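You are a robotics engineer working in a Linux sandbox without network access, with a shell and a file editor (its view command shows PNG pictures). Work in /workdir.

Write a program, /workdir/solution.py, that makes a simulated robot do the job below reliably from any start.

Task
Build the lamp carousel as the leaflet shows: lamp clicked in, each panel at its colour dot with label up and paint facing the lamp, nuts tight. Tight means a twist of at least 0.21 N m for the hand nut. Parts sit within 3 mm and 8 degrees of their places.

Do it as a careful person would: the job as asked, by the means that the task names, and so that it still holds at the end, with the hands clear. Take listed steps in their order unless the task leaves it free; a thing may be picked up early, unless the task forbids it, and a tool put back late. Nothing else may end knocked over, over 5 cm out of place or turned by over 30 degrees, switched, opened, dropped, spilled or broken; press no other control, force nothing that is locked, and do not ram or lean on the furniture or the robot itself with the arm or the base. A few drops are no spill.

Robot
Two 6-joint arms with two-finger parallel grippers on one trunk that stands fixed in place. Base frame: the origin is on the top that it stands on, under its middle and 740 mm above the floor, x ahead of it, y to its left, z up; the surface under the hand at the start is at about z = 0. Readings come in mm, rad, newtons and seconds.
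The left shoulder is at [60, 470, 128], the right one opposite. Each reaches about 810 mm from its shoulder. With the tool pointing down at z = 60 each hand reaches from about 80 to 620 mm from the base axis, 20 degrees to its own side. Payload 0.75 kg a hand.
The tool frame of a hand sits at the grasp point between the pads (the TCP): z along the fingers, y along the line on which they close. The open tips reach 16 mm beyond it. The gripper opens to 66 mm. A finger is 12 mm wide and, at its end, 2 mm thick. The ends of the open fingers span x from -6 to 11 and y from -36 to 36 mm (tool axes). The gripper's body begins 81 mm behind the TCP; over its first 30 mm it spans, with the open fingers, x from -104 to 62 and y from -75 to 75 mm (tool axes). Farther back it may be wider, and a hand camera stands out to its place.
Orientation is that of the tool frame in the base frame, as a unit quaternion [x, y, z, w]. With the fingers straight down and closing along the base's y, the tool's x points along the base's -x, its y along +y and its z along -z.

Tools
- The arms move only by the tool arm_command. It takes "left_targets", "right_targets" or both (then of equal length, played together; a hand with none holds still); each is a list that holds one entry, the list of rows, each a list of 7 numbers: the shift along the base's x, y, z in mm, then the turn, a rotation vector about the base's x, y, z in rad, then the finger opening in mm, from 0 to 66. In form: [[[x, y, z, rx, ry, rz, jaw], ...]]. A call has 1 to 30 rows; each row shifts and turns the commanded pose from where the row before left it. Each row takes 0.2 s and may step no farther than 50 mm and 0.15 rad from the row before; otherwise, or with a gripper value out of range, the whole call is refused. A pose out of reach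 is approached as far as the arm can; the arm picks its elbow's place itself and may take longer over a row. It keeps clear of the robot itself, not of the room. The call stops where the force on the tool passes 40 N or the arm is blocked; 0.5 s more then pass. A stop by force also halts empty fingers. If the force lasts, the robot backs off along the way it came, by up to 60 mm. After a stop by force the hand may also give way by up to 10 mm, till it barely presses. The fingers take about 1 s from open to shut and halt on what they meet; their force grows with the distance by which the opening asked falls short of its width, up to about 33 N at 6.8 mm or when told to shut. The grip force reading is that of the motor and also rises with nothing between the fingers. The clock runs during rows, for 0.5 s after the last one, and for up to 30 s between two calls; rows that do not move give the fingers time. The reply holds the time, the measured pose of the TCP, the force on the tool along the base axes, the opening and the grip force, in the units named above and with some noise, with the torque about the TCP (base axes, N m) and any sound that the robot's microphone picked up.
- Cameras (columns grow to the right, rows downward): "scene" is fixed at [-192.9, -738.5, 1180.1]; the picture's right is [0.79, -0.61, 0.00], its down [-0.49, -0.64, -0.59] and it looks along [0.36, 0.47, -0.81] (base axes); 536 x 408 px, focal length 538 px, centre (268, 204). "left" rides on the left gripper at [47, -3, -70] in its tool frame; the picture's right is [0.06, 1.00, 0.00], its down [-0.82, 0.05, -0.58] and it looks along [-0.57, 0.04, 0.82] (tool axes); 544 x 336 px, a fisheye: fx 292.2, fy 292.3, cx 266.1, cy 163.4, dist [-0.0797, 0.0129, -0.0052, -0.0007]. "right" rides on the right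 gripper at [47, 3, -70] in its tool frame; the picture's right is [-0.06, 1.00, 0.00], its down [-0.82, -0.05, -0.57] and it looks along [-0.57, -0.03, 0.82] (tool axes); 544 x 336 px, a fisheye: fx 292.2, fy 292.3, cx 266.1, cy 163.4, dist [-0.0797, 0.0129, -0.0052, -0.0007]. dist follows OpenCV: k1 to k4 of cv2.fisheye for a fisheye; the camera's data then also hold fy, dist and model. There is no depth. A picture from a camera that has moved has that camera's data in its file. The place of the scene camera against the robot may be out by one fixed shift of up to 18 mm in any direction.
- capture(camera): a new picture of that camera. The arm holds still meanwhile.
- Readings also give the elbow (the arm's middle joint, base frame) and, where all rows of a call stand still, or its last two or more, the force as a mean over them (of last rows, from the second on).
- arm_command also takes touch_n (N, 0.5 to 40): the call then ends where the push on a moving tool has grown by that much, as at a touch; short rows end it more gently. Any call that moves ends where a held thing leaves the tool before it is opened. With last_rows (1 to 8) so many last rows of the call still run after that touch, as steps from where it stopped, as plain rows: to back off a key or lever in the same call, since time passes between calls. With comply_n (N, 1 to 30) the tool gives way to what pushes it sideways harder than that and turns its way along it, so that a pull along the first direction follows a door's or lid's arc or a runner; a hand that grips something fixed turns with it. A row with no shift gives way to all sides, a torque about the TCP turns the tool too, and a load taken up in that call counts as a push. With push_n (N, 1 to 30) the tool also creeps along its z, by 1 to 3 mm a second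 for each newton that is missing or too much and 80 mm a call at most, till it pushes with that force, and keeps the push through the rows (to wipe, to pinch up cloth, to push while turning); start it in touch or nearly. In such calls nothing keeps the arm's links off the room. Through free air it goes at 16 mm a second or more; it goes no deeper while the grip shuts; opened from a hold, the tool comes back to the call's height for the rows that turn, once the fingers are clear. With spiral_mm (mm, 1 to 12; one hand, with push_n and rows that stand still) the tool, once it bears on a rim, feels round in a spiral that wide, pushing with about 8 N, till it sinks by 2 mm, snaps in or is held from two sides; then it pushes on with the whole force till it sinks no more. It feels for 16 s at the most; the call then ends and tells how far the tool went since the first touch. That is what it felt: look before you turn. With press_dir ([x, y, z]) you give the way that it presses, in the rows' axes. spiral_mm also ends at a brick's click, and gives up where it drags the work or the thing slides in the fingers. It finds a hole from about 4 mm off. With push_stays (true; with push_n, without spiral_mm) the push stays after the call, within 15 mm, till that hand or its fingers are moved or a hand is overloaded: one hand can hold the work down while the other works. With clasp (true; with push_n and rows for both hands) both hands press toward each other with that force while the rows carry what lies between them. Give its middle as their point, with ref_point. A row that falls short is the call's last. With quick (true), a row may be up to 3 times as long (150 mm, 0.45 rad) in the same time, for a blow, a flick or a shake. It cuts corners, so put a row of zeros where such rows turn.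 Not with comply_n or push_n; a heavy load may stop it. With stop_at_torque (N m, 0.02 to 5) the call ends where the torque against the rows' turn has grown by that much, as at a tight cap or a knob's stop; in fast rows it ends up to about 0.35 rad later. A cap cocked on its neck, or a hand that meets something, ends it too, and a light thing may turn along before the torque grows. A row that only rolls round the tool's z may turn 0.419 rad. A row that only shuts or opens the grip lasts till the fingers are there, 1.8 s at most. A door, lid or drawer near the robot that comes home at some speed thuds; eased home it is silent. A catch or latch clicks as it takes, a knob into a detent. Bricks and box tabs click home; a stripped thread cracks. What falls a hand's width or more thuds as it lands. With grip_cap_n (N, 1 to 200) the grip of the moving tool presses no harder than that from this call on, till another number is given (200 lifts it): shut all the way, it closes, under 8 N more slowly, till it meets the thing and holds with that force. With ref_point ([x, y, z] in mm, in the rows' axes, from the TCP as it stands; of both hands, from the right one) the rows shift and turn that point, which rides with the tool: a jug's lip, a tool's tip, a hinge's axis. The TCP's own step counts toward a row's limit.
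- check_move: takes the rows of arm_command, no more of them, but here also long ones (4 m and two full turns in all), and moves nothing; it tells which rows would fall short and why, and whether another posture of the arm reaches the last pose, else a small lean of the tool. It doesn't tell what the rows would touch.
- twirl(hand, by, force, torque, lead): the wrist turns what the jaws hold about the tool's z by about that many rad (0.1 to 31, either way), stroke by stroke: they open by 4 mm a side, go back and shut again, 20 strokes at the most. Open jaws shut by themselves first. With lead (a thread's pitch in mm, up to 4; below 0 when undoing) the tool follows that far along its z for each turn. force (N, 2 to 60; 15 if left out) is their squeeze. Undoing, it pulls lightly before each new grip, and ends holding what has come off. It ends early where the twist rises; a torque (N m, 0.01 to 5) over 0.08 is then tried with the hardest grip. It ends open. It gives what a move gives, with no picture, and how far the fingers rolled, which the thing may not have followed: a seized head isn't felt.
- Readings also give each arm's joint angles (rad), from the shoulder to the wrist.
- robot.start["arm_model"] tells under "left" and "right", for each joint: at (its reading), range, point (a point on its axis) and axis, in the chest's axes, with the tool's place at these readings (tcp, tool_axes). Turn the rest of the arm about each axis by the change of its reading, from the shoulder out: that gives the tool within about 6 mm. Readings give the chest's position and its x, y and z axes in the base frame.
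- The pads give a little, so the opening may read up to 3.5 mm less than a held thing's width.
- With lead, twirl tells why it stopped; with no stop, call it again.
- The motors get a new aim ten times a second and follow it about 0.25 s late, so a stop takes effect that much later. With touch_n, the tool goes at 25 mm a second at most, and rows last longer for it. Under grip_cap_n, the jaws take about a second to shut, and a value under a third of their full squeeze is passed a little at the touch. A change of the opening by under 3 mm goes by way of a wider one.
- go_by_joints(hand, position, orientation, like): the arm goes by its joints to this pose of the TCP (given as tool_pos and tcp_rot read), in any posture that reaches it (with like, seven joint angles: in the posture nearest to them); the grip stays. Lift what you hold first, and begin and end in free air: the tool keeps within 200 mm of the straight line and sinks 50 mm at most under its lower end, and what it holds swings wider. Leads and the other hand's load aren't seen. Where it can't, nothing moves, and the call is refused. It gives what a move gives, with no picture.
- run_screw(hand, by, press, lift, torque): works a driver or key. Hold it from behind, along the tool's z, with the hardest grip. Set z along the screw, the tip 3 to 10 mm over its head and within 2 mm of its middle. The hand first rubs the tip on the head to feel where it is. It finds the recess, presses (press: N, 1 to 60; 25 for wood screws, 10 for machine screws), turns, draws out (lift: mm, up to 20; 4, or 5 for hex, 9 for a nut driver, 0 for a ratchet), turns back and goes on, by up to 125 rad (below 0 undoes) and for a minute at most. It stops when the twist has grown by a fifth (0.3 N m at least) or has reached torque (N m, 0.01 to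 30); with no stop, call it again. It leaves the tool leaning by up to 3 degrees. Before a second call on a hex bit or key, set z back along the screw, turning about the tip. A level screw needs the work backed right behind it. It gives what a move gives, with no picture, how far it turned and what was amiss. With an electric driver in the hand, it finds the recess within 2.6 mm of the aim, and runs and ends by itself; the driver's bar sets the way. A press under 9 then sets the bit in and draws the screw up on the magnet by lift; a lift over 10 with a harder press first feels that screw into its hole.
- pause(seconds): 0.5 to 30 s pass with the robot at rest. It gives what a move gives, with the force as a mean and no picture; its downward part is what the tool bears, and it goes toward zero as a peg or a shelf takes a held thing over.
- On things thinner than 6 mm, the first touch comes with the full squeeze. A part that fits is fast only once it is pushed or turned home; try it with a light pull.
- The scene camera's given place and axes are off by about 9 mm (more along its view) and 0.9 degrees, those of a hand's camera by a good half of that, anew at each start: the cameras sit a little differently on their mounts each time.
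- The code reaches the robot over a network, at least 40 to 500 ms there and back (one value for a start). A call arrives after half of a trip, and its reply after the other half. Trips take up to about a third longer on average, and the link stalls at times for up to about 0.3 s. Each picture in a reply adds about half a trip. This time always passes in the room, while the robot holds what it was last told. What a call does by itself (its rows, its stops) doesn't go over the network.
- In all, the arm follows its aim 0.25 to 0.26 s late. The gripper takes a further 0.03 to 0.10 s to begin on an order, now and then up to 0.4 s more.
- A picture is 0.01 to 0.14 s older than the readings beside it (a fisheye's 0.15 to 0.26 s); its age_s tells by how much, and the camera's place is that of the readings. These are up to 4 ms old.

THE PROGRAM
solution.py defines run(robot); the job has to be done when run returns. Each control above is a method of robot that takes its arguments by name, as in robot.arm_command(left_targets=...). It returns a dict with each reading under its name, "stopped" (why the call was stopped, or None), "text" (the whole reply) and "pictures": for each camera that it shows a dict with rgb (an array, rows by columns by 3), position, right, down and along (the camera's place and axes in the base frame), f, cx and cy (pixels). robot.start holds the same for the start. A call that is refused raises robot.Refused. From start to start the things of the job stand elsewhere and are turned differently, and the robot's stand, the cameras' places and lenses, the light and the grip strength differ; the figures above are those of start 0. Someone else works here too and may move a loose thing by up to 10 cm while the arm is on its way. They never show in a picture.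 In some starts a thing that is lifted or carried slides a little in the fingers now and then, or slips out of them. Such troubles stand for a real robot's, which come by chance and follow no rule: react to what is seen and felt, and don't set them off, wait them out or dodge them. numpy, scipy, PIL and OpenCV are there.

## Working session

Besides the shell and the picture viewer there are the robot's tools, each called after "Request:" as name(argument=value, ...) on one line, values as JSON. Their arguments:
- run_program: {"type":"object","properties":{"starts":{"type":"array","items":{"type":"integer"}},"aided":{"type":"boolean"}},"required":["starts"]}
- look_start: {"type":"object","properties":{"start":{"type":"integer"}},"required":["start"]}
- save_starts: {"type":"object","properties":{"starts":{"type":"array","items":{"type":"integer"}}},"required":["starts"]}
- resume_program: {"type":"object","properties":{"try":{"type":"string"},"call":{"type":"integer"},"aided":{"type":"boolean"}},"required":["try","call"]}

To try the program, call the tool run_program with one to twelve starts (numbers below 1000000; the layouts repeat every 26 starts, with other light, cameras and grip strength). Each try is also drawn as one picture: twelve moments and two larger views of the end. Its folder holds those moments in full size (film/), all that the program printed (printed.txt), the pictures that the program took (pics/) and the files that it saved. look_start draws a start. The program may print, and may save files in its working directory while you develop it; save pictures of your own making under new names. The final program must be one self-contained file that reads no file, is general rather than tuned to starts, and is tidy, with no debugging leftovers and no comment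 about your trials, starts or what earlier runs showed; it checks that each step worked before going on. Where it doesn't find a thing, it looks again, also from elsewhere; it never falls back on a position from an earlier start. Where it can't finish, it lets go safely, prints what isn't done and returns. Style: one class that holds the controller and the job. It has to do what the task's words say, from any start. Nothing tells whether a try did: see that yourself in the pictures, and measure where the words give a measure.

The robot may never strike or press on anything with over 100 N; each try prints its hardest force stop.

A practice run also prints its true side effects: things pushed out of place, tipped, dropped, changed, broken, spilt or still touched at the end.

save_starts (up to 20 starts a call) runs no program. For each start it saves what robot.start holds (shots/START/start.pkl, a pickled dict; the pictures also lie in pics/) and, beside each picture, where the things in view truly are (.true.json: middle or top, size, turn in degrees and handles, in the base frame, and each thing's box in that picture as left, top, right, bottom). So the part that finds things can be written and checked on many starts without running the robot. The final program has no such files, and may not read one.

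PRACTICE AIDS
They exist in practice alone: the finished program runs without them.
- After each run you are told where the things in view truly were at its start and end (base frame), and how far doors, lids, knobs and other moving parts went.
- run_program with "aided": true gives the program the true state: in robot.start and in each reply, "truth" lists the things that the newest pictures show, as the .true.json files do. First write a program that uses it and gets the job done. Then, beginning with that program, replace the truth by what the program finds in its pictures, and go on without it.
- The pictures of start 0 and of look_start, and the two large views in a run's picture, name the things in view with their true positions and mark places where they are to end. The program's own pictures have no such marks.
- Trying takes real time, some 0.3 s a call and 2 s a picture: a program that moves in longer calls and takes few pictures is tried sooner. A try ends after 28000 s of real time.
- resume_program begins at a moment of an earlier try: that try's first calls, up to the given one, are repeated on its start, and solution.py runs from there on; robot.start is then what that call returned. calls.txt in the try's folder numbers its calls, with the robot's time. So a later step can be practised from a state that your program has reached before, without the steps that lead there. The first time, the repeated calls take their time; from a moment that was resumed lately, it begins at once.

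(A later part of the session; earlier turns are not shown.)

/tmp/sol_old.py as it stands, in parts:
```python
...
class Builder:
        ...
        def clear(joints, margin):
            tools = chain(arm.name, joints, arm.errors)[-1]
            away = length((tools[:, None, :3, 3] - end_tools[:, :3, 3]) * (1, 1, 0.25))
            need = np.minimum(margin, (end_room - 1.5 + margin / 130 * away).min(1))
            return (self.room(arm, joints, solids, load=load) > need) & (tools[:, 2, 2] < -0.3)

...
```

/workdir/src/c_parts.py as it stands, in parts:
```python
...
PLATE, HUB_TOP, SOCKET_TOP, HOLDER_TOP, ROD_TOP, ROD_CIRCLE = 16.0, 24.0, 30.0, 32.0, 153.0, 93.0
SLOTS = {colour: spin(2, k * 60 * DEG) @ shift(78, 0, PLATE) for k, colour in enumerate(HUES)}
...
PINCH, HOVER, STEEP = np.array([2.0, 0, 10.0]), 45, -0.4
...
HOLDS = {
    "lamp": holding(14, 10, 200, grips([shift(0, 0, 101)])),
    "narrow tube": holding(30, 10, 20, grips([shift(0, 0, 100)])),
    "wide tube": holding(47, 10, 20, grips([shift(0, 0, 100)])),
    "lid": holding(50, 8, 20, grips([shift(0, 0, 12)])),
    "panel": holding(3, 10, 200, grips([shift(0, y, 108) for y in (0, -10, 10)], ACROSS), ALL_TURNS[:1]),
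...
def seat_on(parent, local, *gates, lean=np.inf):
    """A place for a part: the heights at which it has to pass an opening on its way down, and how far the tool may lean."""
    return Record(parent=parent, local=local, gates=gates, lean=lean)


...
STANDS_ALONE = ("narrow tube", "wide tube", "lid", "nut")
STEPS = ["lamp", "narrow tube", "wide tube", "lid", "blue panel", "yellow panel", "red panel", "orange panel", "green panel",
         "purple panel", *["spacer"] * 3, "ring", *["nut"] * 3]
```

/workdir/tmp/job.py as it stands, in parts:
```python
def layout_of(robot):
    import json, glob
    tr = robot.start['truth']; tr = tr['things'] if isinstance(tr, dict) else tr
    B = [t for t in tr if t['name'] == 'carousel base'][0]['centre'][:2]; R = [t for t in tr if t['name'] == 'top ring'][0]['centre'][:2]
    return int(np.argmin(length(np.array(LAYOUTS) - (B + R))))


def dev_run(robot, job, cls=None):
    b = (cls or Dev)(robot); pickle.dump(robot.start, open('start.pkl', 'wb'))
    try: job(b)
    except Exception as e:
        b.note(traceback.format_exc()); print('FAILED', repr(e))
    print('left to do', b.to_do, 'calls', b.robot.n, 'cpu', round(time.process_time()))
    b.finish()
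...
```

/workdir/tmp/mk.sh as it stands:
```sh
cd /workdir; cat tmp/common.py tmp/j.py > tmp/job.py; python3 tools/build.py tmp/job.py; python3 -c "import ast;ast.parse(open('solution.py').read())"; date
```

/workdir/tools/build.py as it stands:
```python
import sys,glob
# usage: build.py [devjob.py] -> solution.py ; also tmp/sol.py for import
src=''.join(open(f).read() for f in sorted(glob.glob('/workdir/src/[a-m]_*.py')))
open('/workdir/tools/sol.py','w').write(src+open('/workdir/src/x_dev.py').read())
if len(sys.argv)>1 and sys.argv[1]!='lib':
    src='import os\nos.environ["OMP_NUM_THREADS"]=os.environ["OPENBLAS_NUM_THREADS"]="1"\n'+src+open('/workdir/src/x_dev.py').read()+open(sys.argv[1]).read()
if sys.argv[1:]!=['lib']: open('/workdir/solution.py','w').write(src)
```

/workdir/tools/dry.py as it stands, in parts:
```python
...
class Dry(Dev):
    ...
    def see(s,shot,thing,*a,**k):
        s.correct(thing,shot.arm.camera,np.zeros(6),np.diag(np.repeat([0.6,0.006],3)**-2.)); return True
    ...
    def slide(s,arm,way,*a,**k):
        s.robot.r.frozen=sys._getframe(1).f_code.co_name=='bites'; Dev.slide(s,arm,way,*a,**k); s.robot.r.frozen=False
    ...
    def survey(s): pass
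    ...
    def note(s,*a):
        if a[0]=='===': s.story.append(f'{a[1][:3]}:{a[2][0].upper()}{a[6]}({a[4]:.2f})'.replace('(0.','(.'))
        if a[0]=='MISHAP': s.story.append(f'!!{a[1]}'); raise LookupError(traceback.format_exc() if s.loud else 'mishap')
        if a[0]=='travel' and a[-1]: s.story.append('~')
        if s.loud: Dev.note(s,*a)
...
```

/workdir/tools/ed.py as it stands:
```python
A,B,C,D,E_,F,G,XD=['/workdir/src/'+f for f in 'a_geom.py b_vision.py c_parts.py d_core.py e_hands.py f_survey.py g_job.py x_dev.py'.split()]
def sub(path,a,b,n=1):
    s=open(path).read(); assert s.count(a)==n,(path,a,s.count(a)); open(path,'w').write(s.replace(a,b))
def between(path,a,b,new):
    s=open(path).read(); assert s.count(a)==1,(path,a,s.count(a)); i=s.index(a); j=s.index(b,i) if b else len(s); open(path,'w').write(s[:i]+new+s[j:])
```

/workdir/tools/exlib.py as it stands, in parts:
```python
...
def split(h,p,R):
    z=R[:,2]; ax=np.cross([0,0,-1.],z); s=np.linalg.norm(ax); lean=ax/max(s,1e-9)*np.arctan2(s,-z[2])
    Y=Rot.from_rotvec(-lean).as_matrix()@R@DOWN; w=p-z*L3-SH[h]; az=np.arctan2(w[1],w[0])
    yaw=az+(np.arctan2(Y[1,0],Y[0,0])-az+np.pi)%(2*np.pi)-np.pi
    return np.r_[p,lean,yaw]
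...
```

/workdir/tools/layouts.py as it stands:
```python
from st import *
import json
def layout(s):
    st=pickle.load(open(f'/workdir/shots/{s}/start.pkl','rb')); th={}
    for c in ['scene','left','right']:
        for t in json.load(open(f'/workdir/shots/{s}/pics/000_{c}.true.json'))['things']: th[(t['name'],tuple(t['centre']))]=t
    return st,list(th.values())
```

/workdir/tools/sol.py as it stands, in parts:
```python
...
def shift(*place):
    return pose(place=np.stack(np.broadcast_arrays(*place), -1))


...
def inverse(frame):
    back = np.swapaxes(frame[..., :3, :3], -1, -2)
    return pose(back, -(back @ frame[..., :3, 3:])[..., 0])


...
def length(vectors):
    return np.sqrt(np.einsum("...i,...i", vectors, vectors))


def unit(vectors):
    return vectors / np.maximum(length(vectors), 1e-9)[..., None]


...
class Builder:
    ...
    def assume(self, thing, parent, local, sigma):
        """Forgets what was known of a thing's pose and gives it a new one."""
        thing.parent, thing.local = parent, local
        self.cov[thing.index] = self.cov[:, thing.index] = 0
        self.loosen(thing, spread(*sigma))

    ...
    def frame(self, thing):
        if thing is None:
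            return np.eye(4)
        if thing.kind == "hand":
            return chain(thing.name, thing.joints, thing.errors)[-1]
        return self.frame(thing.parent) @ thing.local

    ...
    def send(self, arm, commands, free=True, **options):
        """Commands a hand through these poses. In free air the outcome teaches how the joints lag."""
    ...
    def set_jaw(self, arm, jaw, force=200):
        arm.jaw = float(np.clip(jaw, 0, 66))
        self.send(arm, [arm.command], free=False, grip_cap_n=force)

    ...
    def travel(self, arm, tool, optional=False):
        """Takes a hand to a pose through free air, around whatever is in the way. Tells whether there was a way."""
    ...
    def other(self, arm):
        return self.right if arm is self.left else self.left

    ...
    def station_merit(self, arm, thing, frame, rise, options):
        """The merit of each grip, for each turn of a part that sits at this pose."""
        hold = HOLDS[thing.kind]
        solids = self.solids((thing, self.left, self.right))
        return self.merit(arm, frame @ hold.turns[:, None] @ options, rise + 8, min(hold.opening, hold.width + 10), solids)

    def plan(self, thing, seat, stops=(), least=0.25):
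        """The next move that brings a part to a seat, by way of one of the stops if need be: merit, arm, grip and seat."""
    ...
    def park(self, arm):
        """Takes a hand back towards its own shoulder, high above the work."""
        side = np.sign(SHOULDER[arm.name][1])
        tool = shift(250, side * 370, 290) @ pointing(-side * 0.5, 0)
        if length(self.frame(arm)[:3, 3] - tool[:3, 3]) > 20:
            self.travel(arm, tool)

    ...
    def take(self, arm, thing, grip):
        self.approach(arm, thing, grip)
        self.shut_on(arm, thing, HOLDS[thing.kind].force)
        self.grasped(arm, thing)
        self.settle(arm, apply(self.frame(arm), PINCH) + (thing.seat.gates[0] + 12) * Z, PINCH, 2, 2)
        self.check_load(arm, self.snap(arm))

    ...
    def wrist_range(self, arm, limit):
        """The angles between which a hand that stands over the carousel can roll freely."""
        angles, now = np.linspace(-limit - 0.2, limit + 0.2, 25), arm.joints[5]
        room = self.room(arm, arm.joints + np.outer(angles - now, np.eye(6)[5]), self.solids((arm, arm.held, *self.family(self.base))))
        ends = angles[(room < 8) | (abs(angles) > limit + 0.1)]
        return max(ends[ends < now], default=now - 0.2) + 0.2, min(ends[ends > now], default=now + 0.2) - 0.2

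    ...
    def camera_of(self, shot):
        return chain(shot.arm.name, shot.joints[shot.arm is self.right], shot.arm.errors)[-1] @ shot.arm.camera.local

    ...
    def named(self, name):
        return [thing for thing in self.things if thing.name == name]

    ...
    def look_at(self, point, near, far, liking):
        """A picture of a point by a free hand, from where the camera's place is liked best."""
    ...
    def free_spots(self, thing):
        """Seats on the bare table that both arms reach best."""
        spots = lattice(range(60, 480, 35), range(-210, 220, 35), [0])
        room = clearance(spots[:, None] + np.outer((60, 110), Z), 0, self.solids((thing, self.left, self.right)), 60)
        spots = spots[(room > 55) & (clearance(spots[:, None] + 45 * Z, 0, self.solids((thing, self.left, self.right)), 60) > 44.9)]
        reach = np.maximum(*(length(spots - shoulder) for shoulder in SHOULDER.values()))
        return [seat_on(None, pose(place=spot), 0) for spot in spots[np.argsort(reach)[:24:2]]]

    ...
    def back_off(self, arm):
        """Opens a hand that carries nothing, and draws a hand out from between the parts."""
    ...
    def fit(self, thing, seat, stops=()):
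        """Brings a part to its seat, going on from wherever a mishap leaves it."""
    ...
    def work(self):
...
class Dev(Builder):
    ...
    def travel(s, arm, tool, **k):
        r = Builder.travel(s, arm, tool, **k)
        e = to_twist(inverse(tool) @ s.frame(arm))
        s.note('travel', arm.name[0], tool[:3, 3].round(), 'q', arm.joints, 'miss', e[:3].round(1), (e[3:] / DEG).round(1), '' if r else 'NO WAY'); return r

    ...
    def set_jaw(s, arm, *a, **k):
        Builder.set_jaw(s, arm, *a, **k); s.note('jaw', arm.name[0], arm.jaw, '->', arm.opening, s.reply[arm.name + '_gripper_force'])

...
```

```bash
cd /workdir; cat > tmp/j.py <<'E'

NAMES = {'lamp': 'xenon lamp', 'narrow tube': 'narrow filter tube', 'wide tube': 'wide filter tube', 'lid': 'filter lid', 'spacer': 'spacer tube', 'ring': 'top ring', 'nut': 'hand nut'}

def drops(b):
    rng = np.random.default_rng(int(abs(b.robot.start['left_tool_pos'][0] * 1000 + b.robot.start['right_tool_pos'][1] * 77)))
    b.survey()
    panels = [b.named(n)[0] for n in STEPS[4:10]]
    rest = [b.named('lamp')[0], b.named('narrow tube')[0], b.named('wide tube')[0], b.named('lid')[0], *b.named('spacer')[:2], *b.named('nut')[:2]]
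    order = [panels[0], rest[0], panels[1], rest[6], rest[1], panels[2], rest[4], rest[2], panels[3], rest[3], panels[4], rest[7], rest[5], b.named('ring')[0]]
    tall = []
    for thing in order:
        if b.robot.n > 385: break
        if any(length(p - b.frame(thing)[:2, 3]) < 80 for p in tall): continue
        seat = seat_on(b.base, SLOTS[thing.name.split()[0]], 16) if thing.kind == 'panel' else seat_on(b.base, shift(0, 0, PLATE), 126 if 'tube' in thing.kind or thing.kind in ('spacer', 'nut', 'lid', 'ring') else 14)
        try:
            move = b.plan(thing, seat, [seat_on(b.base, s, 16) for s in SLOTS.values()] if thing.kind == 'panel' else b.free_spots(thing)[:4] if thing.kind in STANDS_ALONE else ())
            if move.merit <= 0: b.note('no plan', thing.name); continue
            arm = move.arm; b.park(b.other(arm)); b.take(arm, thing, move.grip)
            merit = b.station_merit(arm, thing, b.frame(move.seat.parent) @ move.seat.local, move.seat.gates[0], inverse(thing.local)[None])
            goal = b.frame(move.seat.parent) @ shift(0, 0, move.seat.gates[0] + 13) @ move.seat.local @ HOLDS[thing.kind].turns[merit.argmax()] @ inverse(thing.local)
            k = int(rng.choice([2, 3, 4, 5, 6, 8, 11])); send = b.send
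            b.send = lambda a, c, *x, **y: send(a, c[:k], *x, **y)
            try: b.travel(arm, goal)
            finally: del b.send
            at = b.frame(thing); b.set_jaw(arm, min(66, HOLDS[thing.kind].width + 12)); arm.held = None
            b.assume(thing, None, shift(0, 0, -600), np.zeros(6))
            b.slide(arm, 30 * Z, PINCH); b.robot.pause(seconds=3)
            b.note('DROP', thing.name, b.things.index(thing) if False else [i for i, t in enumerate(b.things) if t is thing][0], 'rows', k, 'from', at[:3, 3].round())
            eyes = []
            def liking(eye, point): return min([length(unit(eye - point) - e) for e in eyes] + [0.7]) + 0.8 * unit(eye - point)[2] * (1 if eyes else 3)
            def view(point, near, far):
                shot = b.look_at(point, near, far, lambda eye: liking(eye, point)); eyes.append(unit(b.camera_of(shot)[:3, 3] - point))
                for t in b.things:
                    if t.kind in ('base', 'panel rack', 'lamp rack'): b.see(shot, t)
            point = at[:3, 3] * (1, 1, 0) + 20 * Z
            for _ in range(3): view(point, 300, 400)
            tr = b.robot.truth; tr = tr['things'] if isinstance(tr, dict) else tr
            tr = [t for t in tr if t['name'] == (NAMES.get(thing.kind) or thing.name.replace('panel', 'exposure panel'))]
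            b.note('LANDED', thing.name, tr)
            if tr and (thing.kind not in ('nut', 'spacer') or tr[0]['tilt'] > 5):
                point = np.array(tr[0]['centre'])
                if tr[0]['foot_top_z'][1] > 60: tall.append(point[:2])
            eyes.clear()
            for _ in range(2): view(point, 170, 260)
            b.note('DONE', thing.name)
        except (RuntimeError, LookupError) as e:
            b.note('MISHAP', e)
            for arm in b.arms.values():
                try:
                    if arm.held: b.set_jaw(arm, 66); b.assume(arm.held, None, shift(0, 0, -600), np.zeros(6)); arm.held = None
                    b.back_off(arm)
                except RuntimeError: pass

def nuts(b):
    b.to_do = STEPS[10:]; fit = b.regroup
    def regroup(thing):
        if b.robot.n > 430: raise LookupError('out of calls')
        fit(thing)
    b.regroup = regroup; b.work()

def run(robot):
    dev_run(robot, nuts if layout_of(robot) in (6, 9, 14, 20, 24) else drops)
E
bash tmp/mk.sh; python3 tools/build.py lib; timeout 300 python3 tools/dry.py 6 | cut -c1-400; python3 -c "print([(s,s%26) for s in range(78,104)])"
```

```text
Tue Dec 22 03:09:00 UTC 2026
Stopped: mishap. Not done: nut, nut, nut.
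6 cpu70 calls 472 t774 lam:R8(.98) nar:R24(.83) wid:R24(.83) lid:R8(.36) blu:L0(.84) yel:L0(.97) red:L0(1.00) (no watch) ora:L20(.46) gre:L20(.71) pur:L8(.94) spa:R40(.26) spa:R32(.37) spa:R0(.56) rin:L0(.88) nut:R0(.18) nut:L4(.31) !!the hand has no room to turn the nut BAD 0 []
[(78, 0), (79, 1), (80, 2), (81, 3), (82, 4), (83, 5), (84, 6), (85, 7), (86, 8), (87, 9), (88, 10), (89, 11), (90, 12), (91, 13), (92, 14), (93, 15), (94, 16), (95, 17), (96, 18), (97, 19), (98, 20), (99, 21), (100, 22), (101, 23), (102, 24), (103, 25)]
```

```bash
cd /workdir; cat > tmp/e.py <<'E'
from ed import *
sub(E_,'''        angles, now = np.linspace(-limit - 0.2, limit + 0.2, 25), arm.joints[5]
        room = self.room(arm, arm.joints + np.outer(angles - now, np.eye(6)[5]),''','''        angles, now = np.linspace(-limit - 0.2, limit + 0.2, 25), np.clip(arm.joints[5], -limit, limit)
        room = self.room(arm, arm.joints + np.outer(angles - arm.joints[5], np.eye(6)[5]),''')
E
PYTHONPATH=tools python3 tmp/e.py; bash tmp/mk.sh;  (timeout 400 python3 tools/dry.py 6 9 > tmp/d0.txt & timeout 400 python3 tools/dry.py 14 20 > tmp/d1.txt; wait); cat tmp/d0.txt tmp/d1.txt | cut -c1-400
```

```text
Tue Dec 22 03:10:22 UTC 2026
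The carousel is built.
6 cpu102 calls 770 t1396 lam:R8(.98) nar:R24(.83) wid:R24(.83) lid:R8(.36) blu:L0(.84) yel:L0(.97) red:L0(1.00) (no watch) ora:L20(.46) gre:L20(.71) pur:L8(.94) spa:R40(.26) spa:R32(.37) spa:R0(.56) rin:L0(.88) nut:R0(.18) nut:L4(.31) nut:R0(.18) nut:L4(.31) nut:R0(.41) BAD 0 []
The carousel is built.
9 cpu138 calls 782 t1432 lam:R0(1.00) nar:L16(.92) wid:R8(.94) lid:R0(.40) blu:L0(.99) yel:L8(.95) red:L0(.47) red:R0(.78) ora:L0(.90) gre:L0(.80) pur:L16(.70) spa:R40(.24) spa:R16(.54) spa:R0(.66) rin:L0(.86) nut:R0(.18) nut:L4(.30) nut:R4(.32) nut:R0(.48) BAD 0 []
The carousel is built.
14 cpu90 calls 769 t1385 lam:R0(1.00) nar:R8(.98) wid:R8(.98) lid:R0(.40) blu:L8(.97) yel:L24(.74) red:L0(.48) red:R0(.81) (no watch) ora:L0(.91) gre:L20(.26) pur:L40(.34) spa:R32(.29) spa:R16(.57) spa:R0(.67) rin:L0(.83) nut:R8(.07) nut:R0(.51) nut:R0(.40) BAD 0 []
The carousel is built.
20 cpu135 calls 765 t1404 lam:R8(.98) nar:R16(.92) wid:R16(.92) lid:R8(.36) blu:L0(.99) yel:L24(.78) red:L8(.46) red:R0(.76) (no watch) ora:L0(.91) gre:L8(.68) pur:L24(.57) spa:R40(.17) spa:R24(.51) spa:R0(.58) rin:L0(.85) nut:R0(.04) nut:L8(.07) nut:R4(.27) nut:R0(.43) BAD 0 []
```

Request:
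run_program(starts=[84,87,92,98,102,78,79,81,85,89,95,103], aided=true)

```text
start 84: the program ran to its end; ended at 0 s after 0 calls; force stops 0; side effects: none; picture: runs/022_start84/film.png
truly, at the start (base frame, mm): carousel base middle [237.0, 39.0, 77.0], turned -2.0 degrees; red exposure panel middle [168.0, 277.0, 68.0], turned -80.0 degrees; yellow exposure panel middle [83.0, 326.0, 68.0], turned -80.0 degrees; blue exposure panel middle [104.0, 203.0, 68.0], turned -80.0 degrees; orange exposure panel middle [179.0, 216.0, 68.0], turned -80.0 degrees; green exposure panel middle [97.0, 265.0, 68.0], turned -80.0 degrees; purple exposure panel middle [157.0, 339.0, 68.0], turned -80.0 degrees; narrow filter tube middle [395.0, -88.0, 57.0], turned 103.0 degrees; wide filter tube middle [225.0, -281.0, 57.0], turned 172.0 degrees; filter lid middle [397.0, -224.0, 9.0], turned 74.0 degrees; spacer tube middle [301.0, -185.0, 67.0], turned -88.0 degrees; spacer tube middle [303.0, -237.0, 67.0], turned -88.0 degrees; spacer tube middle [304.0, -289.0, 67.0], turned -88.0 degrees; top ring middle [415.0, 366.0, 17.0], turned -94.0 degrees; xenon lamp middle [299.0, -134.0, 69.0], turned -88.0 degrees; hand nut middle [159.0, -114.0, 8.0], turned 127.0 degrees
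truly, at the end (base frame, mm): carousel base middle [237.0, 39.0, 77.0], turned -2.0 degrees; red exposure panel middle [168.0, 277.0, 68.0], turned -80.0 degrees; yellow exposure panel middle [83.0, 326.0, 68.0], turned -80.0 degrees; blue exposure panel middle [104.0, 203.0, 68.0], turned -80.0 degrees; orange exposure panel middle [179.0, 216.0, 68.0], turned -80.0 degrees; green exposure panel middle [97.0, 265.0, 68.0], turned -80.0 degrees; purple exposure panel middle [157.0, 339.0, 68.0], turned -80.0 degrees; narrow filter tube middle [395.0, -88.0, 57.0], turned 103.0 degrees; wide filter tube middle [225.0, -281.0, 57.0], turned 172.0 degrees; filter lid middle [397.0, -224.0, 9.0], turned 74.0 degrees; spacer tube middle [301.0, -185.0, 67.0], turned -88.0 degrees; spacer tube middle [303.0, -237.0, 67.0], turned -88.0 degrees; spacer tube middle [304.0, -289.0, 67.0], turned -88.0 degrees; top ring middle [415.0, 366.0, 17.0], turned -94.0 degrees; xenon lamp middle [299.0, -134.0, 69.0], turned -88.0 degrees; hand nut middle [159.0, -114.0, 8.0], turned 127.0 degrees
FAILED AttributeError("Can't get local object 'nuts.<locals>.regroup'")
left to do ['spacer', 'spacer', 'spacer', 'ring', 'nut', 'nut', 'nut'] calls 0 cpu 1

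start 87: the program ran to its end; ended at 0 s after 0 calls; force stops 0; side effects: none; picture: runs/022_start87/film.png
truly, at the start (base frame, mm): carousel base middle [254.0, -12.0, 77.0], turned -88.0 degrees; red exposure panel middle [189.0, 237.0, 68.0], turned -106.0 degrees; blue exposure panel middle [99.0, 198.0, 68.0], turned -106.0 degrees; orange exposure panel middle [172.0, 178.0, 68.0], turned -106.0 degrees; green exposure panel middle [120.0, 257.0, 68.0], turned -106.0 degrees; purple exposure panel middle [206.0, 297.0, 68.0], turned -106.0 degrees; narrow filter tube middle [409.0, 115.0, 57.0], turned 67.0 degrees; wide filter tube middle [375.0, -427.0, 57.0], turned -77.0 degrees; filter lid middle [86.0, -262.0, 9.0], turned 36.0 degrees; spacer tube middle [398.0, -241.0, 67.0], turned -64.0 degrees; spacer tube middle [420.0, -288.0, 67.0], turned -64.0 degrees; spacer tube middle [443.0, -335.0, 67.0], turned -64.0 degrees; top ring middle [448.0, 298.0, 17.0], turned -90.0 degrees; xenon lamp middle [375.0, -194.0, 69.0], turned -64.0 degrees; hand nut middle [233.0, -197.0, 8.0], turned -114.0 degrees; hand nut middle [263.0, -342.0, 8.0], turned 2.0 degrees
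truly, at the end (base frame, mm): carousel base middle [254.0, -12.0, 77.0], turned -88.0 degrees; red exposure panel middle [189.0, 237.0, 68.0], turned -106.0 degrees; blue exposure panel middle [99.0, 198.0, 68.0], turned -106.0 degrees; orange exposure panel middle [172.0, 178.0, 68.0], turned -106.0 degrees; green exposure panel middle [120.0, 257.0, 68.0], turned -106.0 degrees; purple exposure panel middle [206.0, 297.0, 68.0], turned -106.0 degrees; narrow filter tube middle [409.0, 115.0, 57.0], turned 67.0 degrees; wide filter tube middle [375.0, -427.0, 57.0], turned -77.0 degrees; filter lid middle [86.0, -262.0, 9.0], turned 36.0 degrees; spacer tube middle [398.0, -241.0, 67.0], turned -64.0 degrees; spacer tube middle [420.0, -288.0, 67.0], turned -64.0 degrees; spacer tube middle [443.0, -335.0, 67.0], turned -64.0 degrees; top ring middle [448.0, 298.0, 17.0], turned -90.0 degrees; xenon lamp middle [375.0, -194.0, 69.0], turned -64.0 degrees; hand nut middle [233.0, -197.0, 8.0], turned -114.0 degrees; hand nut middle [263.0, -342.0, 8.0], turned 2.0 degrees
FAILED AttributeError("Can't get local object 'nuts.<locals>.regroup'")
left to do ['spacer', 'spacer', 'spacer', 'ring', 'nut', 'nut', 'nut'] calls 0 cpu 1

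start 92: the program ran to its end; ended at 0 s after 0 calls; force stops 0; side effects: none; picture: runs/022_start92/film.png
truly, at the start (base frame, mm): carousel base middle [287.0, -61.0, 77.0], turned -86.0 degrees; red exposure panel middle [213.0, 221.0, 68.0], turned -60.0 degrees; yellow exposure panel middle [116.0, 237.0, 68.0], turned -60.0 degrees; blue exposure panel middle [177.0, 130.0, 68.0], turned -60.0 degrees; orange exposure panel middle [244.0, 167.0, 68.0], turned -60.0 degrees; green exposure panel middle [150.0, 186.0, 68.0], turned -60.0 degrees; purple exposure panel middle [182.0, 275.0, 68.0], turned -60.0 degrees; narrow filter tube middle [259.0, -503.0, 57.0], turned -62.0 degrees; wide filter tube middle [471.0, -444.0, 57.0], turned -123.0 degrees; filter lid middle [179.0, -298.0, 9.0], turned -10.0 degrees; spacer tube middle [387.0, -271.0, 67.0], turned -86.0 degrees; spacer tube middle [391.0, -323.0, 67.0], turned -86.0 degrees; spacer tube middle [395.0, -375.0, 67.0], turned -86.0 degrees; top ring middle [439.0, 222.0, 17.0], turned -80.0 degrees; xenon lamp middle [384.0, -219.0, 69.0], turned -86.0 degrees; hand nut middle [102.0, -166.0, 8.0], turned -23.0 degrees
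truly, at the end (base frame, mm): carousel base middle [287.0, -61.0, 77.0], turned -86.0 degrees; red exposure panel middle [213.0, 221.0, 68.0], turned -60.0 degrees; yellow exposure panel middle [116.0, 237.0, 68.0], turned -60.0 degrees; blue exposure panel middle [177.0, 130.0, 68.0], turned -60.0 degrees; orange exposure panel middle [244.0, 167.0, 68.0], turned -60.0 degrees; green exposure panel middle [150.0, 186.0, 68.0], turned -60.0 degrees; purple exposure panel middle [182.0, 275.0, 68.0], turned -60.0 degrees; narrow filter tube middle [259.0, -503.0, 57.0], turned -62.0 degrees; wide filter tube middle [471.0, -444.0, 57.0], turned -123.0 degrees; filter lid middle [179.0, -298.0, 9.0], turned -10.0 degrees; spacer tube middle [387.0, -271.0, 67.0], turned -86.0 degrees; spacer tube middle [391.0, -323.0, 67.0], turned -86.0 degrees; spacer tube middle [395.0, -375.0, 67.0], turned -86.0 degrees; top ring middle [439.0, 222.0, 17.0], turned -80.0 degrees; xenon lamp middle [384.0, -219.0, 69.0], turned -86.0 degrees; hand nut middle [102.0, -166.0, 8.0], turned -23.0 degrees
FAILED AttributeError("Can't get local object 'nuts.<locals>.regroup'")
left to do ['spacer', 'spacer', 'spacer', 'ring', 'nut', 'nut', 'nut'] calls 0 cpu 1

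start 98: the program ran to its end; ended at 0 s after 0 calls; force stops 0; side effects: none; picture: runs/022_start98/film.png
truly, at the start (base frame, mm): carousel base middle [322.0, -19.0, 77.0], turned -86.0 degrees; red exposure panel middle [287.0, 283.0, 68.0], turned -80.0 degrees; yellow exposure panel middle [202.0, 331.0, 68.0], turned -80.0 degrees; blue exposure panel middle [223.0, 209.0, 68.0], turned -80.0 degrees; orange exposure panel middle [298.0, 222.0, 68.0], turned -80.0 degrees; green exposure panel middle [216.0, 271.0, 68.0], turned -80.0 degrees; purple exposure panel middle [277.0, 344.0, 68.0], turned -80.0 degrees; narrow filter tube middle [-6.0, -270.0, 57.0], turned -57.0 degrees; wide filter tube middle [267.0, -292.0, 57.0], turned -151.0 degrees; filter lid middle [133.0, -74.0, 9.0], turned 30.0 degrees; spacer tube middle [398.0, -260.0, 67.0], turned -101.0 degrees; spacer tube middle [388.0, -311.0, 67.0], turned -101.0 degrees; spacer tube middle [378.0, -362.0, 67.0], turned -101.0 degrees; top ring middle [494.0, 295.0, 17.0], turned -109.0 degrees; xenon lamp middle [408.0, -209.0, 69.0], turned -101.0 degrees; hand nut middle [207.0, -188.0, 8.0], turned 109.0 degrees
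truly, at the end (base frame, mm): carousel base middle [322.0, -19.0, 77.0], turned -86.0 degrees; red exposure panel middle [287.0, 283.0, 68.0], turned -80.0 degrees; yellow exposure panel middle [202.0, 331.0, 68.0], turned -80.0 degrees; blue exposure panel middle [223.0, 209.0, 68.0], turned -80.0 degrees; orange exposure panel middle [298.0, 222.0, 68.0], turned -80.0 degrees; green exposure panel middle [216.0, 271.0, 68.0], turned -80.0 degrees; purple exposure panel middle [277.0, 344.0, 68.0], turned -80.0 degrees; narrow filter tube middle [-6.0, -270.0, 57.0], turned -57.0 degrees; wide filter tube middle [267.0, -292.0, 57.0], turned -151.0 degrees; filter lid middle [133.0, -74.0, 9.0], turned 30.0 degrees; spacer tube middle [398.0, -260.0, 67.0], turned -101.0 degrees; spacer tube middle [388.0, -311.0, 67.0], turned -101.0 degrees; spacer tube middle [378.0, -362.0, 67.0], turned -101.0 degrees; top ring middle [494.0, 295.0, 17.0], turned -109.0 degrees; xenon lamp middle [408.0, -209.0, 69.0], turned -101.0 degrees; hand nut middle [207.0, -188.0, 8.0], turned 109.0 degrees
FAILED AttributeError("Can't get local object 'nuts.<locals>.regroup'")
left to do ['spacer', 'spacer', 'spacer', 'ring', 'nut', 'nut', 'nut'] calls 0 cpu 1

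start 102: the program ran to its end; ended at 0 s after 0 calls; force stops 0; side effects: none; picture: runs/022_start102/film.png
truly, at the start (base frame, mm): carousel base middle [285.0, -100.0, 77.0], turned -90.0 degrees; red exposure panel middle [276.0, 156.0, 68.0], turned -100.0 degrees; yellow exposure panel middle [212.0, 230.0, 68.0], turned -100.0 degrees; blue exposure panel middle [191.0, 108.0, 68.0], turned -100.0 degrees; orange exposure panel middle [266.0, 95.0, 68.0], turned -100.0 degrees; green exposure panel middle [205.0, 168.0, 68.0], turned -100.0 degrees; purple exposure panel middle [287.0, 217.0, 68.0], turned -100.0 degrees; narrow filter tube middle [231.0, -534.0, 57.0], turned 9.0 degrees; wide filter tube middle [445.0, -229.0, 57.0], turned -79.0 degrees; filter lid middle [444.0, -339.0, 9.0], turned -18.0 degrees; spacer tube middle [332.0, -340.0, 67.0], turned -87.0 degrees; spacer tube middle [335.0, -392.0, 67.0], turned -87.0 degrees; spacer tube middle [338.0, -443.0, 67.0], turned -87.0 degrees; top ring middle [470.0, 220.0, 17.0], turned -108.0 degrees; xenon lamp middle [330.0, -288.0, 69.0], turned -87.0 degrees; hand nut middle [116.0, -246.0, 8.0], turned -129.0 degrees
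truly, at the end (base frame, mm): carousel base middle [285.0, -100.0, 77.0], turned -90.0 degrees; red exposure panel middle [276.0, 156.0, 68.0], turned -100.0 degrees; yellow exposure panel middle [212.0, 230.0, 68.0], turned -100.0 degrees; blue exposure panel middle [191.0, 108.0, 68.0], turned -100.0 degrees; orange exposure panel middle [266.0, 95.0, 68.0], turned -100.0 degrees; green exposure panel middle [205.0, 168.0, 68.0], turned -100.0 degrees; purple exposure panel middle [287.0, 217.0, 68.0], turned -100.0 degrees; narrow filter tube middle [231.0, -534.0, 57.0], turned 9.0 degrees; wide filter tube middle [445.0, -229.0, 57.0], turned -79.0 degrees; filter lid middle [444.0, -339.0, 9.0], turned -18.0 degrees; spacer tube middle [332.0, -340.0, 67.0], turned -87.0 degrees; spacer tube middle [335.0, -392.0, 67.0], turned -87.0 degrees; spacer tube middle [338.0, -443.0, 67.0], turned -87.0 degrees; top ring middle [470.0, 220.0, 17.0], turned -108.0 degrees; xenon lamp middle [330.0, -288.0, 69.0], turned -87.0 degrees; hand nut middle [116.0, -246.0, 8.0], turned -129.0 degrees
FAILED AttributeError("Can't get local object 'nuts.<locals>.regroup'")
left to do ['spacer', 'spacer', 'spacer', 'ring', 'nut', 'nut', 'nut'] calls 0 cpu 1

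start 78: the program ran to its end; ended at 552 s after 243 calls; force stops 0; side effects: none; picture: runs/022_start78/film.png
truly, at the start (base frame, mm): carousel base middle [191.0, -5.0, 77.0], turned -92.0 degrees; red exposure panel middle [89.0, 270.0, 68.0], turned -57.0 degrees; yellow exposure panel middle [-9.0, 280.0, 68.0], turned -57.0 degrees; blue exposure panel middle [59.0, 176.0, 68.0], turned -57.0 degrees; orange exposure panel middle [123.0, 218.0, 68.0], turned -57.0 degrees; green exposure panel middle [29.0, 230.0, 68.0], turned -57.0 degrees; purple exposure panel middle [55.0, 321.0, 68.0], turned -57.0 degrees; narrow filter tube middle [191.0, -347.0, 57.0], turned 87.0 degrees; wide filter tube middle [349.0, -95.0, 57.0], turned -73.0 degrees; filter lid middle [183.0, -244.0, 9.0], turned 173.0 degrees; spacer tube middle [267.0, -244.0, 67.0], turned -81.0 degrees; spacer tube middle [275.0, -296.0, 67.0], turned -81.0 degrees; spacer tube middle [283.0, -347.0, 67.0], turned -81.0 degrees; top ring middle [323.0, 326.0, 17.0], turned -100.0 degrees; xenon lamp middle [259.0, -193.0, 69.0], turned -81.0 degrees; hand nut middle [-44.0, -100.0, 8.0], turned 111.0 degrees
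truly, at the end (base frame, mm): carousel base middle [191.0, -5.0, 77.0], turned -92.0 degrees; red exposure panel middle [46.0, 260.0, 62.0], turned -58.0 degrees; yellow exposure panel middle [-85.0, 213.0, 2.0], turned -55.0 degrees; blue exposure panel middle [41.0, 96.0, 6.0], turned -40.0 degrees; orange exposure panel middle [123.0, 220.0, 68.0], turned -56.0 degrees; green exposure panel middle [24.0, 229.0, 68.0], turned -56.0 degrees; purple exposure panel middle [54.0, 323.0, 68.0], turned -56.0 degrees; narrow filter tube middle [191.0, -349.0, 57.0], turned 91.0 degrees; wide filter tube middle [330.0, -76.0, 57.0], turned -69.0 degrees; filter lid middle [154.0, -261.0, 9.0], turned 176.0 degrees; spacer tube middle [266.0, -245.0, 67.0], turned -81.0 degrees; spacer tube middle [308.0, -222.0, 11.0], turned -56.0 degrees; spacer tube middle [283.0, -348.0, 67.0], turned -81.0 degrees; top ring middle [323.0, 326.0, 17.0], turned -100.0 degrees; xenon lamp middle [258.0, -194.0, 69.0], turned -87.0 degrees; hand nut middle [-44.0, -100.0, 8.0], turned 111.0 degrees
left to do ['lamp', 'narrow tube', 'wide tube', 'lid', 'blue panel', 'yellow panel', 'red panel', 'orange panel', 'green panel', 'purple panel', 'spacer', 'spacer', 'spacer', 'ring', 'nut', 'nut', 'nut'] calls 243 cpu 67

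start 79: the program ran to its end; ended at 553 s after 233 calls; force stops 0; side effects: none; picture: runs/022_start79/film.png
truly, at the start (base frame, mm): carousel base middle [290.0, -11.0, 77.0], turned -91.0 degrees; red exposure panel middle [229.0, 256.0, 68.0], turned -129.0 degrees; yellow exposure panel middle [208.0, 352.0, 68.0], turned -129.0 degrees; blue exposure panel middle [131.0, 255.0, 68.0], turned -129.0 degrees; orange exposure panel middle [190.0, 207.0, 68.0], turned -129.0 degrees; green exposure panel middle [173.0, 301.0, 68.0], turned -129.0 degrees; purple exposure panel middle [268.0, 304.0, 68.0], turned -129.0 degrees; narrow filter tube middle [263.0, -201.0, 57.0], turned -64.0 degrees; wide filter tube middle [251.0, -350.0, 57.0], turned -101.0 degrees; filter lid middle [487.0, -387.0, 9.0], turned -151.0 degrees; spacer tube middle [351.0, -251.0, 67.0], turned -88.0 degrees; spacer tube middle [353.0, -303.0, 67.0], turned -88.0 degrees; spacer tube middle [355.0, -355.0, 67.0], turned -88.0 degrees; top ring middle [466.0, 264.0, 17.0], turned -90.0 degrees; xenon lamp middle [349.0, -199.0, 69.0], turned -88.0 degrees; hand nut middle [80.0, -122.0, 8.0], turned -7.0 degrees
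truly, at the end (base frame, mm): carousel base middle [290.0, -11.0, 77.0], turned -91.0 degrees; red exposure panel middle [229.0, 256.0, 68.0], turned -129.0 degrees; yellow exposure panel middle [244.0, 322.0, 57.0], turned -129.0 degrees; blue exposure panel middle [164.0, 223.0, 57.0], turned -129.0 degrees; orange exposure panel middle [195.0, 204.0, 68.0], turned -129.0 degrees; green exposure panel middle [173.0, 301.0, 68.0], turned -129.0 degrees; purple exposure panel middle [272.0, 300.0, 68.0], turned -129.0 degrees; narrow filter tube middle [311.0, -135.0, 15.0], turned 112.0 degrees; wide filter tube middle [403.0, -171.0, 25.0], turned -109.0 degrees; filter lid middle [386.0, -363.0, 13.0], turned -93.0 degrees; spacer tube middle [283.0, -73.0, 31.0], turned 19.0 degrees; spacer tube middle [366.0, -230.0, 67.0], turned -60.0 degrees; spacer tube middle [353.0, -356.0, 67.0], turned -88.0 degrees; top ring middle [466.0, 264.0, 17.0], turned -90.0 degrees; xenon lamp middle [304.0, -38.0, 79.0], turned -78.0 degrees; hand nut middle [80.0, -122.0, 8.0], turned -7.0 degrees
left to do ['lamp', 'narrow tube', 'wide tube', 'lid', 'blue panel', 'yellow panel', 'red panel', 'orange panel', 'green panel', 'purple panel', 'spacer', 'spacer', 'spacer', 'ring', 'nut', 'nut', 'nut'] calls 233 cpu 64

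start 81: the program ran to its end; ended at 527 s after 231 calls; force stops 0; side effects: none; picture: runs/022_start81/film.png
truly, at the start (base frame, mm): carousel base middle [270.0, -21.0, 77.0], turned -91.0 degrees; red exposure panel middle [227.0, 266.0, 68.0], turned -100.0 degrees; yellow exposure panel middle [163.0, 340.0, 68.0], turned -100.0 degrees; orange exposure panel middle [216.0, 205.0, 68.0], turned -100.0 degrees; green exposure panel middle [156.0, 279.0, 68.0], turned -100.0 degrees; purple exposure panel middle [237.0, 327.0, 68.0], turned -100.0 degrees; narrow filter tube middle [423.0, -118.0, 57.0], turned -43.0 degrees; wide filter tube middle [306.0, -277.0, 57.0], turned 88.0 degrees; filter lid middle [225.0, -426.0, 9.0], turned -52.0 degrees; spacer tube middle [388.0, -235.0, 67.0], turned -92.0 degrees; spacer tube middle [387.0, -287.0, 67.0], turned -92.0 degrees; spacer tube middle [385.0, -339.0, 67.0], turned -92.0 degrees; top ring middle [427.0, 294.0, 17.0], turned -94.0 degrees; xenon lamp middle [390.0, -183.0, 69.0], turned -92.0 degrees; hand nut middle [103.0, -131.0, 8.0], turned 21.0 degrees; hand nut middle [66.0, -242.0, 8.0], turned 174.0 degrees
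truly, at the end (base frame, mm): carousel base middle [270.0, -21.0, 77.0], turned -91.0 degrees; red exposure panel middle [226.0, 267.0, 68.0], turned -100.0 degrees; yellow exposure panel middle [161.0, 342.0, 68.0], turned -100.0 degrees; blue exposure panel middle [98.0, 112.0, 2.0], turned -32.0 degrees; orange exposure panel middle [215.0, 206.0, 68.0], turned -100.0 degrees; green exposure panel middle [156.0, 280.0, 68.0], turned -100.0 degrees; purple exposure panel middle [237.0, 328.0, 68.0], turned -100.0 degrees; narrow filter tube middle [423.0, -118.0, 57.0], turned -43.0 degrees; wide filter tube middle [348.0, -189.0, 27.0], turned 54.0 degrees; filter lid middle [246.0, -409.0, 9.0], turned -50.0 degrees; spacer tube middle [434.0, -195.0, 11.0], turned -133.0 degrees; spacer tube middle [387.0, -260.0, 67.0], turned -62.0 degrees; spacer tube middle [386.0, -343.0, 67.0], turned -92.0 degrees; top ring middle [427.0, 294.0, 17.0], turned -94.0 degrees; xenon lamp middle [365.0, -135.0, 63.0], turned -84.0 degrees; hand nut middle [103.0, -131.0, 8.0], turned 21.0 degrees
left to do ['lamp', 'narrow tube', 'wide tube', 'lid', 'blue panel', 'yellow panel', 'red panel', 'orange panel', 'green panel', 'purple panel', 'spacer', 'spacer', 'spacer', 'ring', 'nut', 'nut', 'nut'] calls 231 cpu 60

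start 85: the program ran to its end; ended at 702 s after 310 calls; force stops 0; side effects: none; picture: runs/022_start85/film.png
truly, at the start (base frame, mm): carousel base middle [210.0, -27.0, 77.0], turned -92.0 degrees; red exposure panel middle [201.0, 256.0, 68.0], turned -104.0 degrees; yellow exposure panel middle [142.0, 335.0, 68.0], turned -104.0 degrees; blue exposure panel middle [112.0, 215.0, 68.0], turned -104.0 degrees; orange exposure panel middle [185.0, 196.0, 68.0], turned -104.0 degrees; green exposure panel middle [131.0, 274.0, 68.0], turned -104.0 degrees; purple exposure panel middle [216.0, 316.0, 68.0], turned -104.0 degrees; narrow filter tube middle [221.0, -192.0, 57.0], turned 15.0 degrees; wide filter tube middle [413.0, -42.0, 57.0], turned 135.0 degrees; filter lid middle [461.0, -351.0, 9.0], turned 148.0 degrees; spacer tube middle [370.0, -229.0, 67.0], turned -90.0 degrees; spacer tube middle [370.0, -281.0, 67.0], turned -90.0 degrees; spacer tube middle [370.0, -333.0, 67.0], turned -90.0 degrees; top ring middle [405.0, 282.0, 17.0], turned -94.0 degrees; xenon lamp middle [370.0, -177.0, 69.0], turned -90.0 degrees; hand nut middle [293.0, -255.0, 8.0], turned -115.0 degrees
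truly, at the end (base frame, mm): carousel base middle [210.0, -27.0, 77.0], turned -92.0 degrees; red exposure panel middle [261.0, 242.0, 24.0], turned -104.0 degrees; yellow exposure panel middle [187.0, 402.0, 25.0], turned -67.0 degrees; blue exposure panel middle [84.0, 97.0, 2.0], turned -21.0 degrees; orange exposure panel middle [109.0, 158.0, 7.0], turned -96.0 degrees; green exposure panel middle [61.0, 122.0, 7.0], turned 115.0 degrees; purple exposure panel middle [212.0, 318.0, 68.0], turned -104.0 degrees; narrow filter tube middle [232.0, -203.0, 15.0], turned 4.0 degrees; wide filter tube middle [281.0, -179.0, 23.0], turned 175.0 degrees; filter lid middle [468.0, -337.0, 9.0], turned 149.0 degrees; spacer tube middle [308.0, -150.0, 7.0], turned 175.0 degrees; spacer tube middle [310.0, -259.0, 10.0], turned -36.0 degrees; spacer tube middle [368.0, -334.0, 67.0], turned -89.0 degrees; top ring middle [405.0, 282.0, 17.0], turned -94.0 degrees; xenon lamp middle [392.0, -126.0, 7.0], turned 103.0 degrees; hand nut middle [289.0, -252.0, 8.0], turned -112.0 degrees
left to do ['lamp', 'narrow tube', 'wide tube', 'lid', 'blue panel', 'yellow panel', 'red panel', 'orange panel', 'green panel', 'purple panel', 'spacer', 'spacer', 'spacer', 'ring', 'nut', 'nut', 'nut'] calls 310 cpu 78

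start 89: the program ran to its end; ended at 792 s after 308 calls; force stops 0; side effects: none; picture: runs/022_start89/film.png
truly, at the start (base frame, mm): carousel base middle [215.0, 34.0, 77.0], turned -90.0 degrees; red exposure panel middle [226.0, 272.0, 68.0], turned -96.0 degrees; yellow exposure panel middle [157.0, 342.0, 68.0], turned -96.0 degrees; blue exposure panel middle [144.0, 218.0, 68.0], turned -96.0 degrees; orange exposure panel middle [220.0, 210.0, 68.0], turned -96.0 degrees; green exposure panel middle [154.0, 280.0, 68.0], turned -96.0 degrees; purple exposure panel middle [232.0, 334.0, 68.0], turned -96.0 degrees; narrow filter tube middle [410.0, -396.0, 57.0], turned 149.0 degrees; wide filter tube middle [65.0, -229.0, 57.0], turned -25.0 degrees; filter lid middle [301.0, -424.0, 9.0], turned 19.0 degrees; spacer tube middle [285.0, -190.0, 67.0], turned -75.0 degrees; spacer tube middle [299.0, -240.0, 67.0], turned -75.0 degrees; spacer tube middle [312.0, -290.0, 67.0], turned -75.0 degrees; top ring middle [418.0, 351.0, 17.0], turned -91.0 degrees; xenon lamp middle [272.0, -140.0, 69.0], turned -75.0 degrees; hand nut middle [167.0, -172.0, 8.0], turned 178.0 degrees
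truly, at the end (base frame, mm): carousel base middle [215.0, 34.0, 77.0], turned -90.0 degrees; red exposure panel middle [267.0, 260.0, 17.0], turned -98.0 degrees; yellow exposure panel middle [80.0, 303.0, 6.0], turned 80.0 degrees; blue exposure panel middle [103.0, 175.0, 6.0], turned -113.0 degrees; orange exposure panel middle [218.0, 211.0, 68.0], turned -96.0 degrees; green exposure panel middle [201.0, 298.0, 57.0], turned -88.0 degrees; purple exposure panel middle [239.0, 335.0, 68.0], turned -96.0 degrees; narrow filter tube middle [379.0, -215.0, 15.0], turned 10.0 degrees; wide filter tube middle [64.0, -268.0, 24.0], turned -10.0 degrees; filter lid middle [284.0, -382.0, 9.0], turned 53.0 degrees; spacer tube middle [278.0, -85.0, 61.0], turned -37.0 degrees; spacer tube middle [283.0, -175.0, 12.0], turned -60.0 degrees; spacer tube middle [312.0, -291.0, 67.0], turned -75.0 degrees; top ring middle [418.0, 351.0, 17.0], turned -91.0 degrees; xenon lamp middle [235.0, -69.0, 22.0], turned 25.0 degrees; hand nut middle [167.0, -172.0, 8.0], turned 178.0 degrees
left to do ['lamp', 'narrow tube', 'wide tube', 'lid', 'blue panel', 'yellow panel', 'red panel', 'orange panel', 'green panel', 'purple panel', 'spacer', 'spacer', 'spacer', 'ring', 'nut', 'nut', 'nut'] calls 308 cpu 85

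start 95: the program ran to its end; ended at 649 s after 255 calls; force stops 0; side effects: none; picture: runs/022_start95/film.png
truly, at the start (base frame, mm): carousel base middle [304.0, -8.0, 77.0], turned -91.0 degrees; red exposure panel middle [265.0, 242.0, 68.0], turned -68.0 degrees; yellow exposure panel middle [171.0, 271.0, 68.0], turned -68.0 degrees; blue exposure panel middle [217.0, 156.0, 68.0], turned -68.0 degrees; orange exposure panel middle [288.0, 184.0, 68.0], turned -68.0 degrees; green exposure panel middle [198.0, 215.0, 68.0], turned -68.0 degrees; purple exposure panel middle [241.0, 299.0, 68.0], turned -68.0 degrees; narrow filter tube middle [147.0, -71.0, 57.0], turned 73.0 degrees; wide filter tube middle [31.0, -197.0, 57.0], turned -42.0 degrees; filter lid middle [165.0, -223.0, 9.0], turned -63.0 degrees; spacer tube middle [386.0, -236.0, 67.0], turned -93.0 degrees; spacer tube middle [383.0, -288.0, 67.0], turned -93.0 degrees; spacer tube middle [380.0, -340.0, 67.0], turned -93.0 degrees; top ring middle [479.0, 291.0, 17.0], turned -92.0 degrees; xenon lamp middle [390.0, -184.0, 69.0], turned -93.0 degrees; hand nut middle [280.0, -193.0, 8.0], turned 121.0 degrees
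truly, at the end (base frame, mm): carousel base middle [304.0, -8.0, 77.0], turned -91.0 degrees; red exposure panel middle [236.0, 231.0, 73.0], turned -68.0 degrees; yellow exposure panel middle [182.0, 235.0, 68.0], turned -63.0 degrees; blue exposure panel middle [236.0, 111.0, 52.0], turned -67.0 degrees; orange exposure panel middle [286.0, 185.0, 68.0], turned -68.0 degrees; green exposure panel middle [199.0, 216.0, 68.0], turned -68.0 degrees; purple exposure panel middle [239.0, 300.0, 68.0], turned -68.0 degrees; narrow filter tube middle [125.0, -92.0, 15.0], turned -107.0 degrees; wide filter tube middle [89.0, -173.0, 23.0], turned -10.0 degrees; filter lid middle [134.0, 24.0, 9.0], turned -62.0 degrees; spacer tube middle [356.0, -155.0, 7.0], turned -35.0 degrees; spacer tube middle [394.0, -207.0, 67.0], turned -65.0 degrees; spacer tube middle [380.0, -340.0, 67.0], turned -93.0 degrees; top ring middle [479.0, 291.0, 17.0], turned -92.0 degrees; xenon lamp middle [414.0, -90.0, 7.0], turned -24.0 degrees; hand nut middle [279.0, -194.0, 8.0], turned 121.0 degrees
left to do ['lamp', 'narrow tube', 'wide tube', 'lid', 'blue panel', 'yellow panel', 'red panel', 'orange panel', 'green panel', 'purple panel', 'spacer', 'spacer', 'spacer', 'ring', 'nut', 'nut', 'nut'] calls 255 cpu 69

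start 103: the program ran to its end; ended at 594 s after 254 calls; force stops 0; side effects: none; picture: runs/022_start103/film.png
truly, at the start (base frame, mm): carousel base middle [308.0, 32.0, 77.0], turned 90.0 degrees; red exposure panel middle [229.0, 298.0, 68.0], turned -73.0 degrees; yellow exposure panel middle [138.0, 336.0, 68.0], turned -73.0 degrees; blue exposure panel middle [174.0, 217.0, 68.0], turned -73.0 degrees; orange exposure panel middle [247.0, 239.0, 68.0], turned -73.0 degrees; green exposure panel middle [160.0, 278.0, 68.0], turned -73.0 degrees; purple exposure panel middle [211.0, 358.0, 68.0], turned -73.0 degrees; narrow filter tube middle [83.0, 60.0, 57.0], turned 116.0 degrees; wide filter tube middle [171.0, -191.0, 57.0], turned -90.0 degrees; filter lid middle [384.0, -132.0, 9.0], turned -130.0 degrees; spacer tube middle [268.0, -186.0, 67.0], turned -84.0 degrees; spacer tube middle [274.0, -238.0, 67.0], turned -84.0 degrees; spacer tube middle [280.0, -290.0, 67.0], turned -84.0 degrees; top ring middle [428.0, 341.0, 17.0], turned -95.0 degrees; xenon lamp middle [263.0, -134.0, 69.0], turned -84.0 degrees; hand nut middle [163.0, -43.0, 8.0], turned 157.0 degrees
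truly, at the end (base frame, mm): carousel base middle [308.0, 32.0, 77.0], turned 90.0 degrees; red exposure panel middle [223.0, 337.0, 70.0], turned -69.0 degrees; yellow exposure panel middle [138.0, 339.0, 68.0], turned -74.0 degrees; blue exposure panel middle [194.0, 98.0, 10.0], turned 166.0 degrees; orange exposure panel middle [230.0, 185.0, 15.0], turned -85.0 degrees; green exposure panel middle [159.0, 280.0, 68.0], turned -74.0 degrees; purple exposure panel middle [207.0, 359.0, 68.0], turned -74.0 degrees; narrow filter tube middle [31.0, 75.0, 15.0], turned 67.0 degrees; wide filter tube middle [242.0, -62.0, 44.0], turned -179.0 degrees; filter lid middle [390.0, -127.0, 9.0], turned -127.0 degrees; spacer tube middle [268.0, -187.0, 67.0], turned -84.0 degrees; spacer tube middle [274.0, -238.0, 67.0], turned -75.0 degrees; spacer tube middle [279.0, -290.0, 67.0], turned -84.0 degrees; top ring middle [428.0, 341.0, 17.0], turned -95.0 degrees; xenon lamp middle [262.0, -135.0, 69.0], turned -68.0 degrees; hand nut middle [162.0, -40.0, 8.0], turned 161.0 degrees
left to do ['lamp', 'narrow tube', 'wide tube', 'lid', 'blue panel', 'yellow panel', 'red panel', 'orange panel', 'green panel', 'purple panel', 'spacer', 'spacer', 'spacer', 'ring', 'nut', 'nut', 'nut'] calls 254 cpu 75
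```

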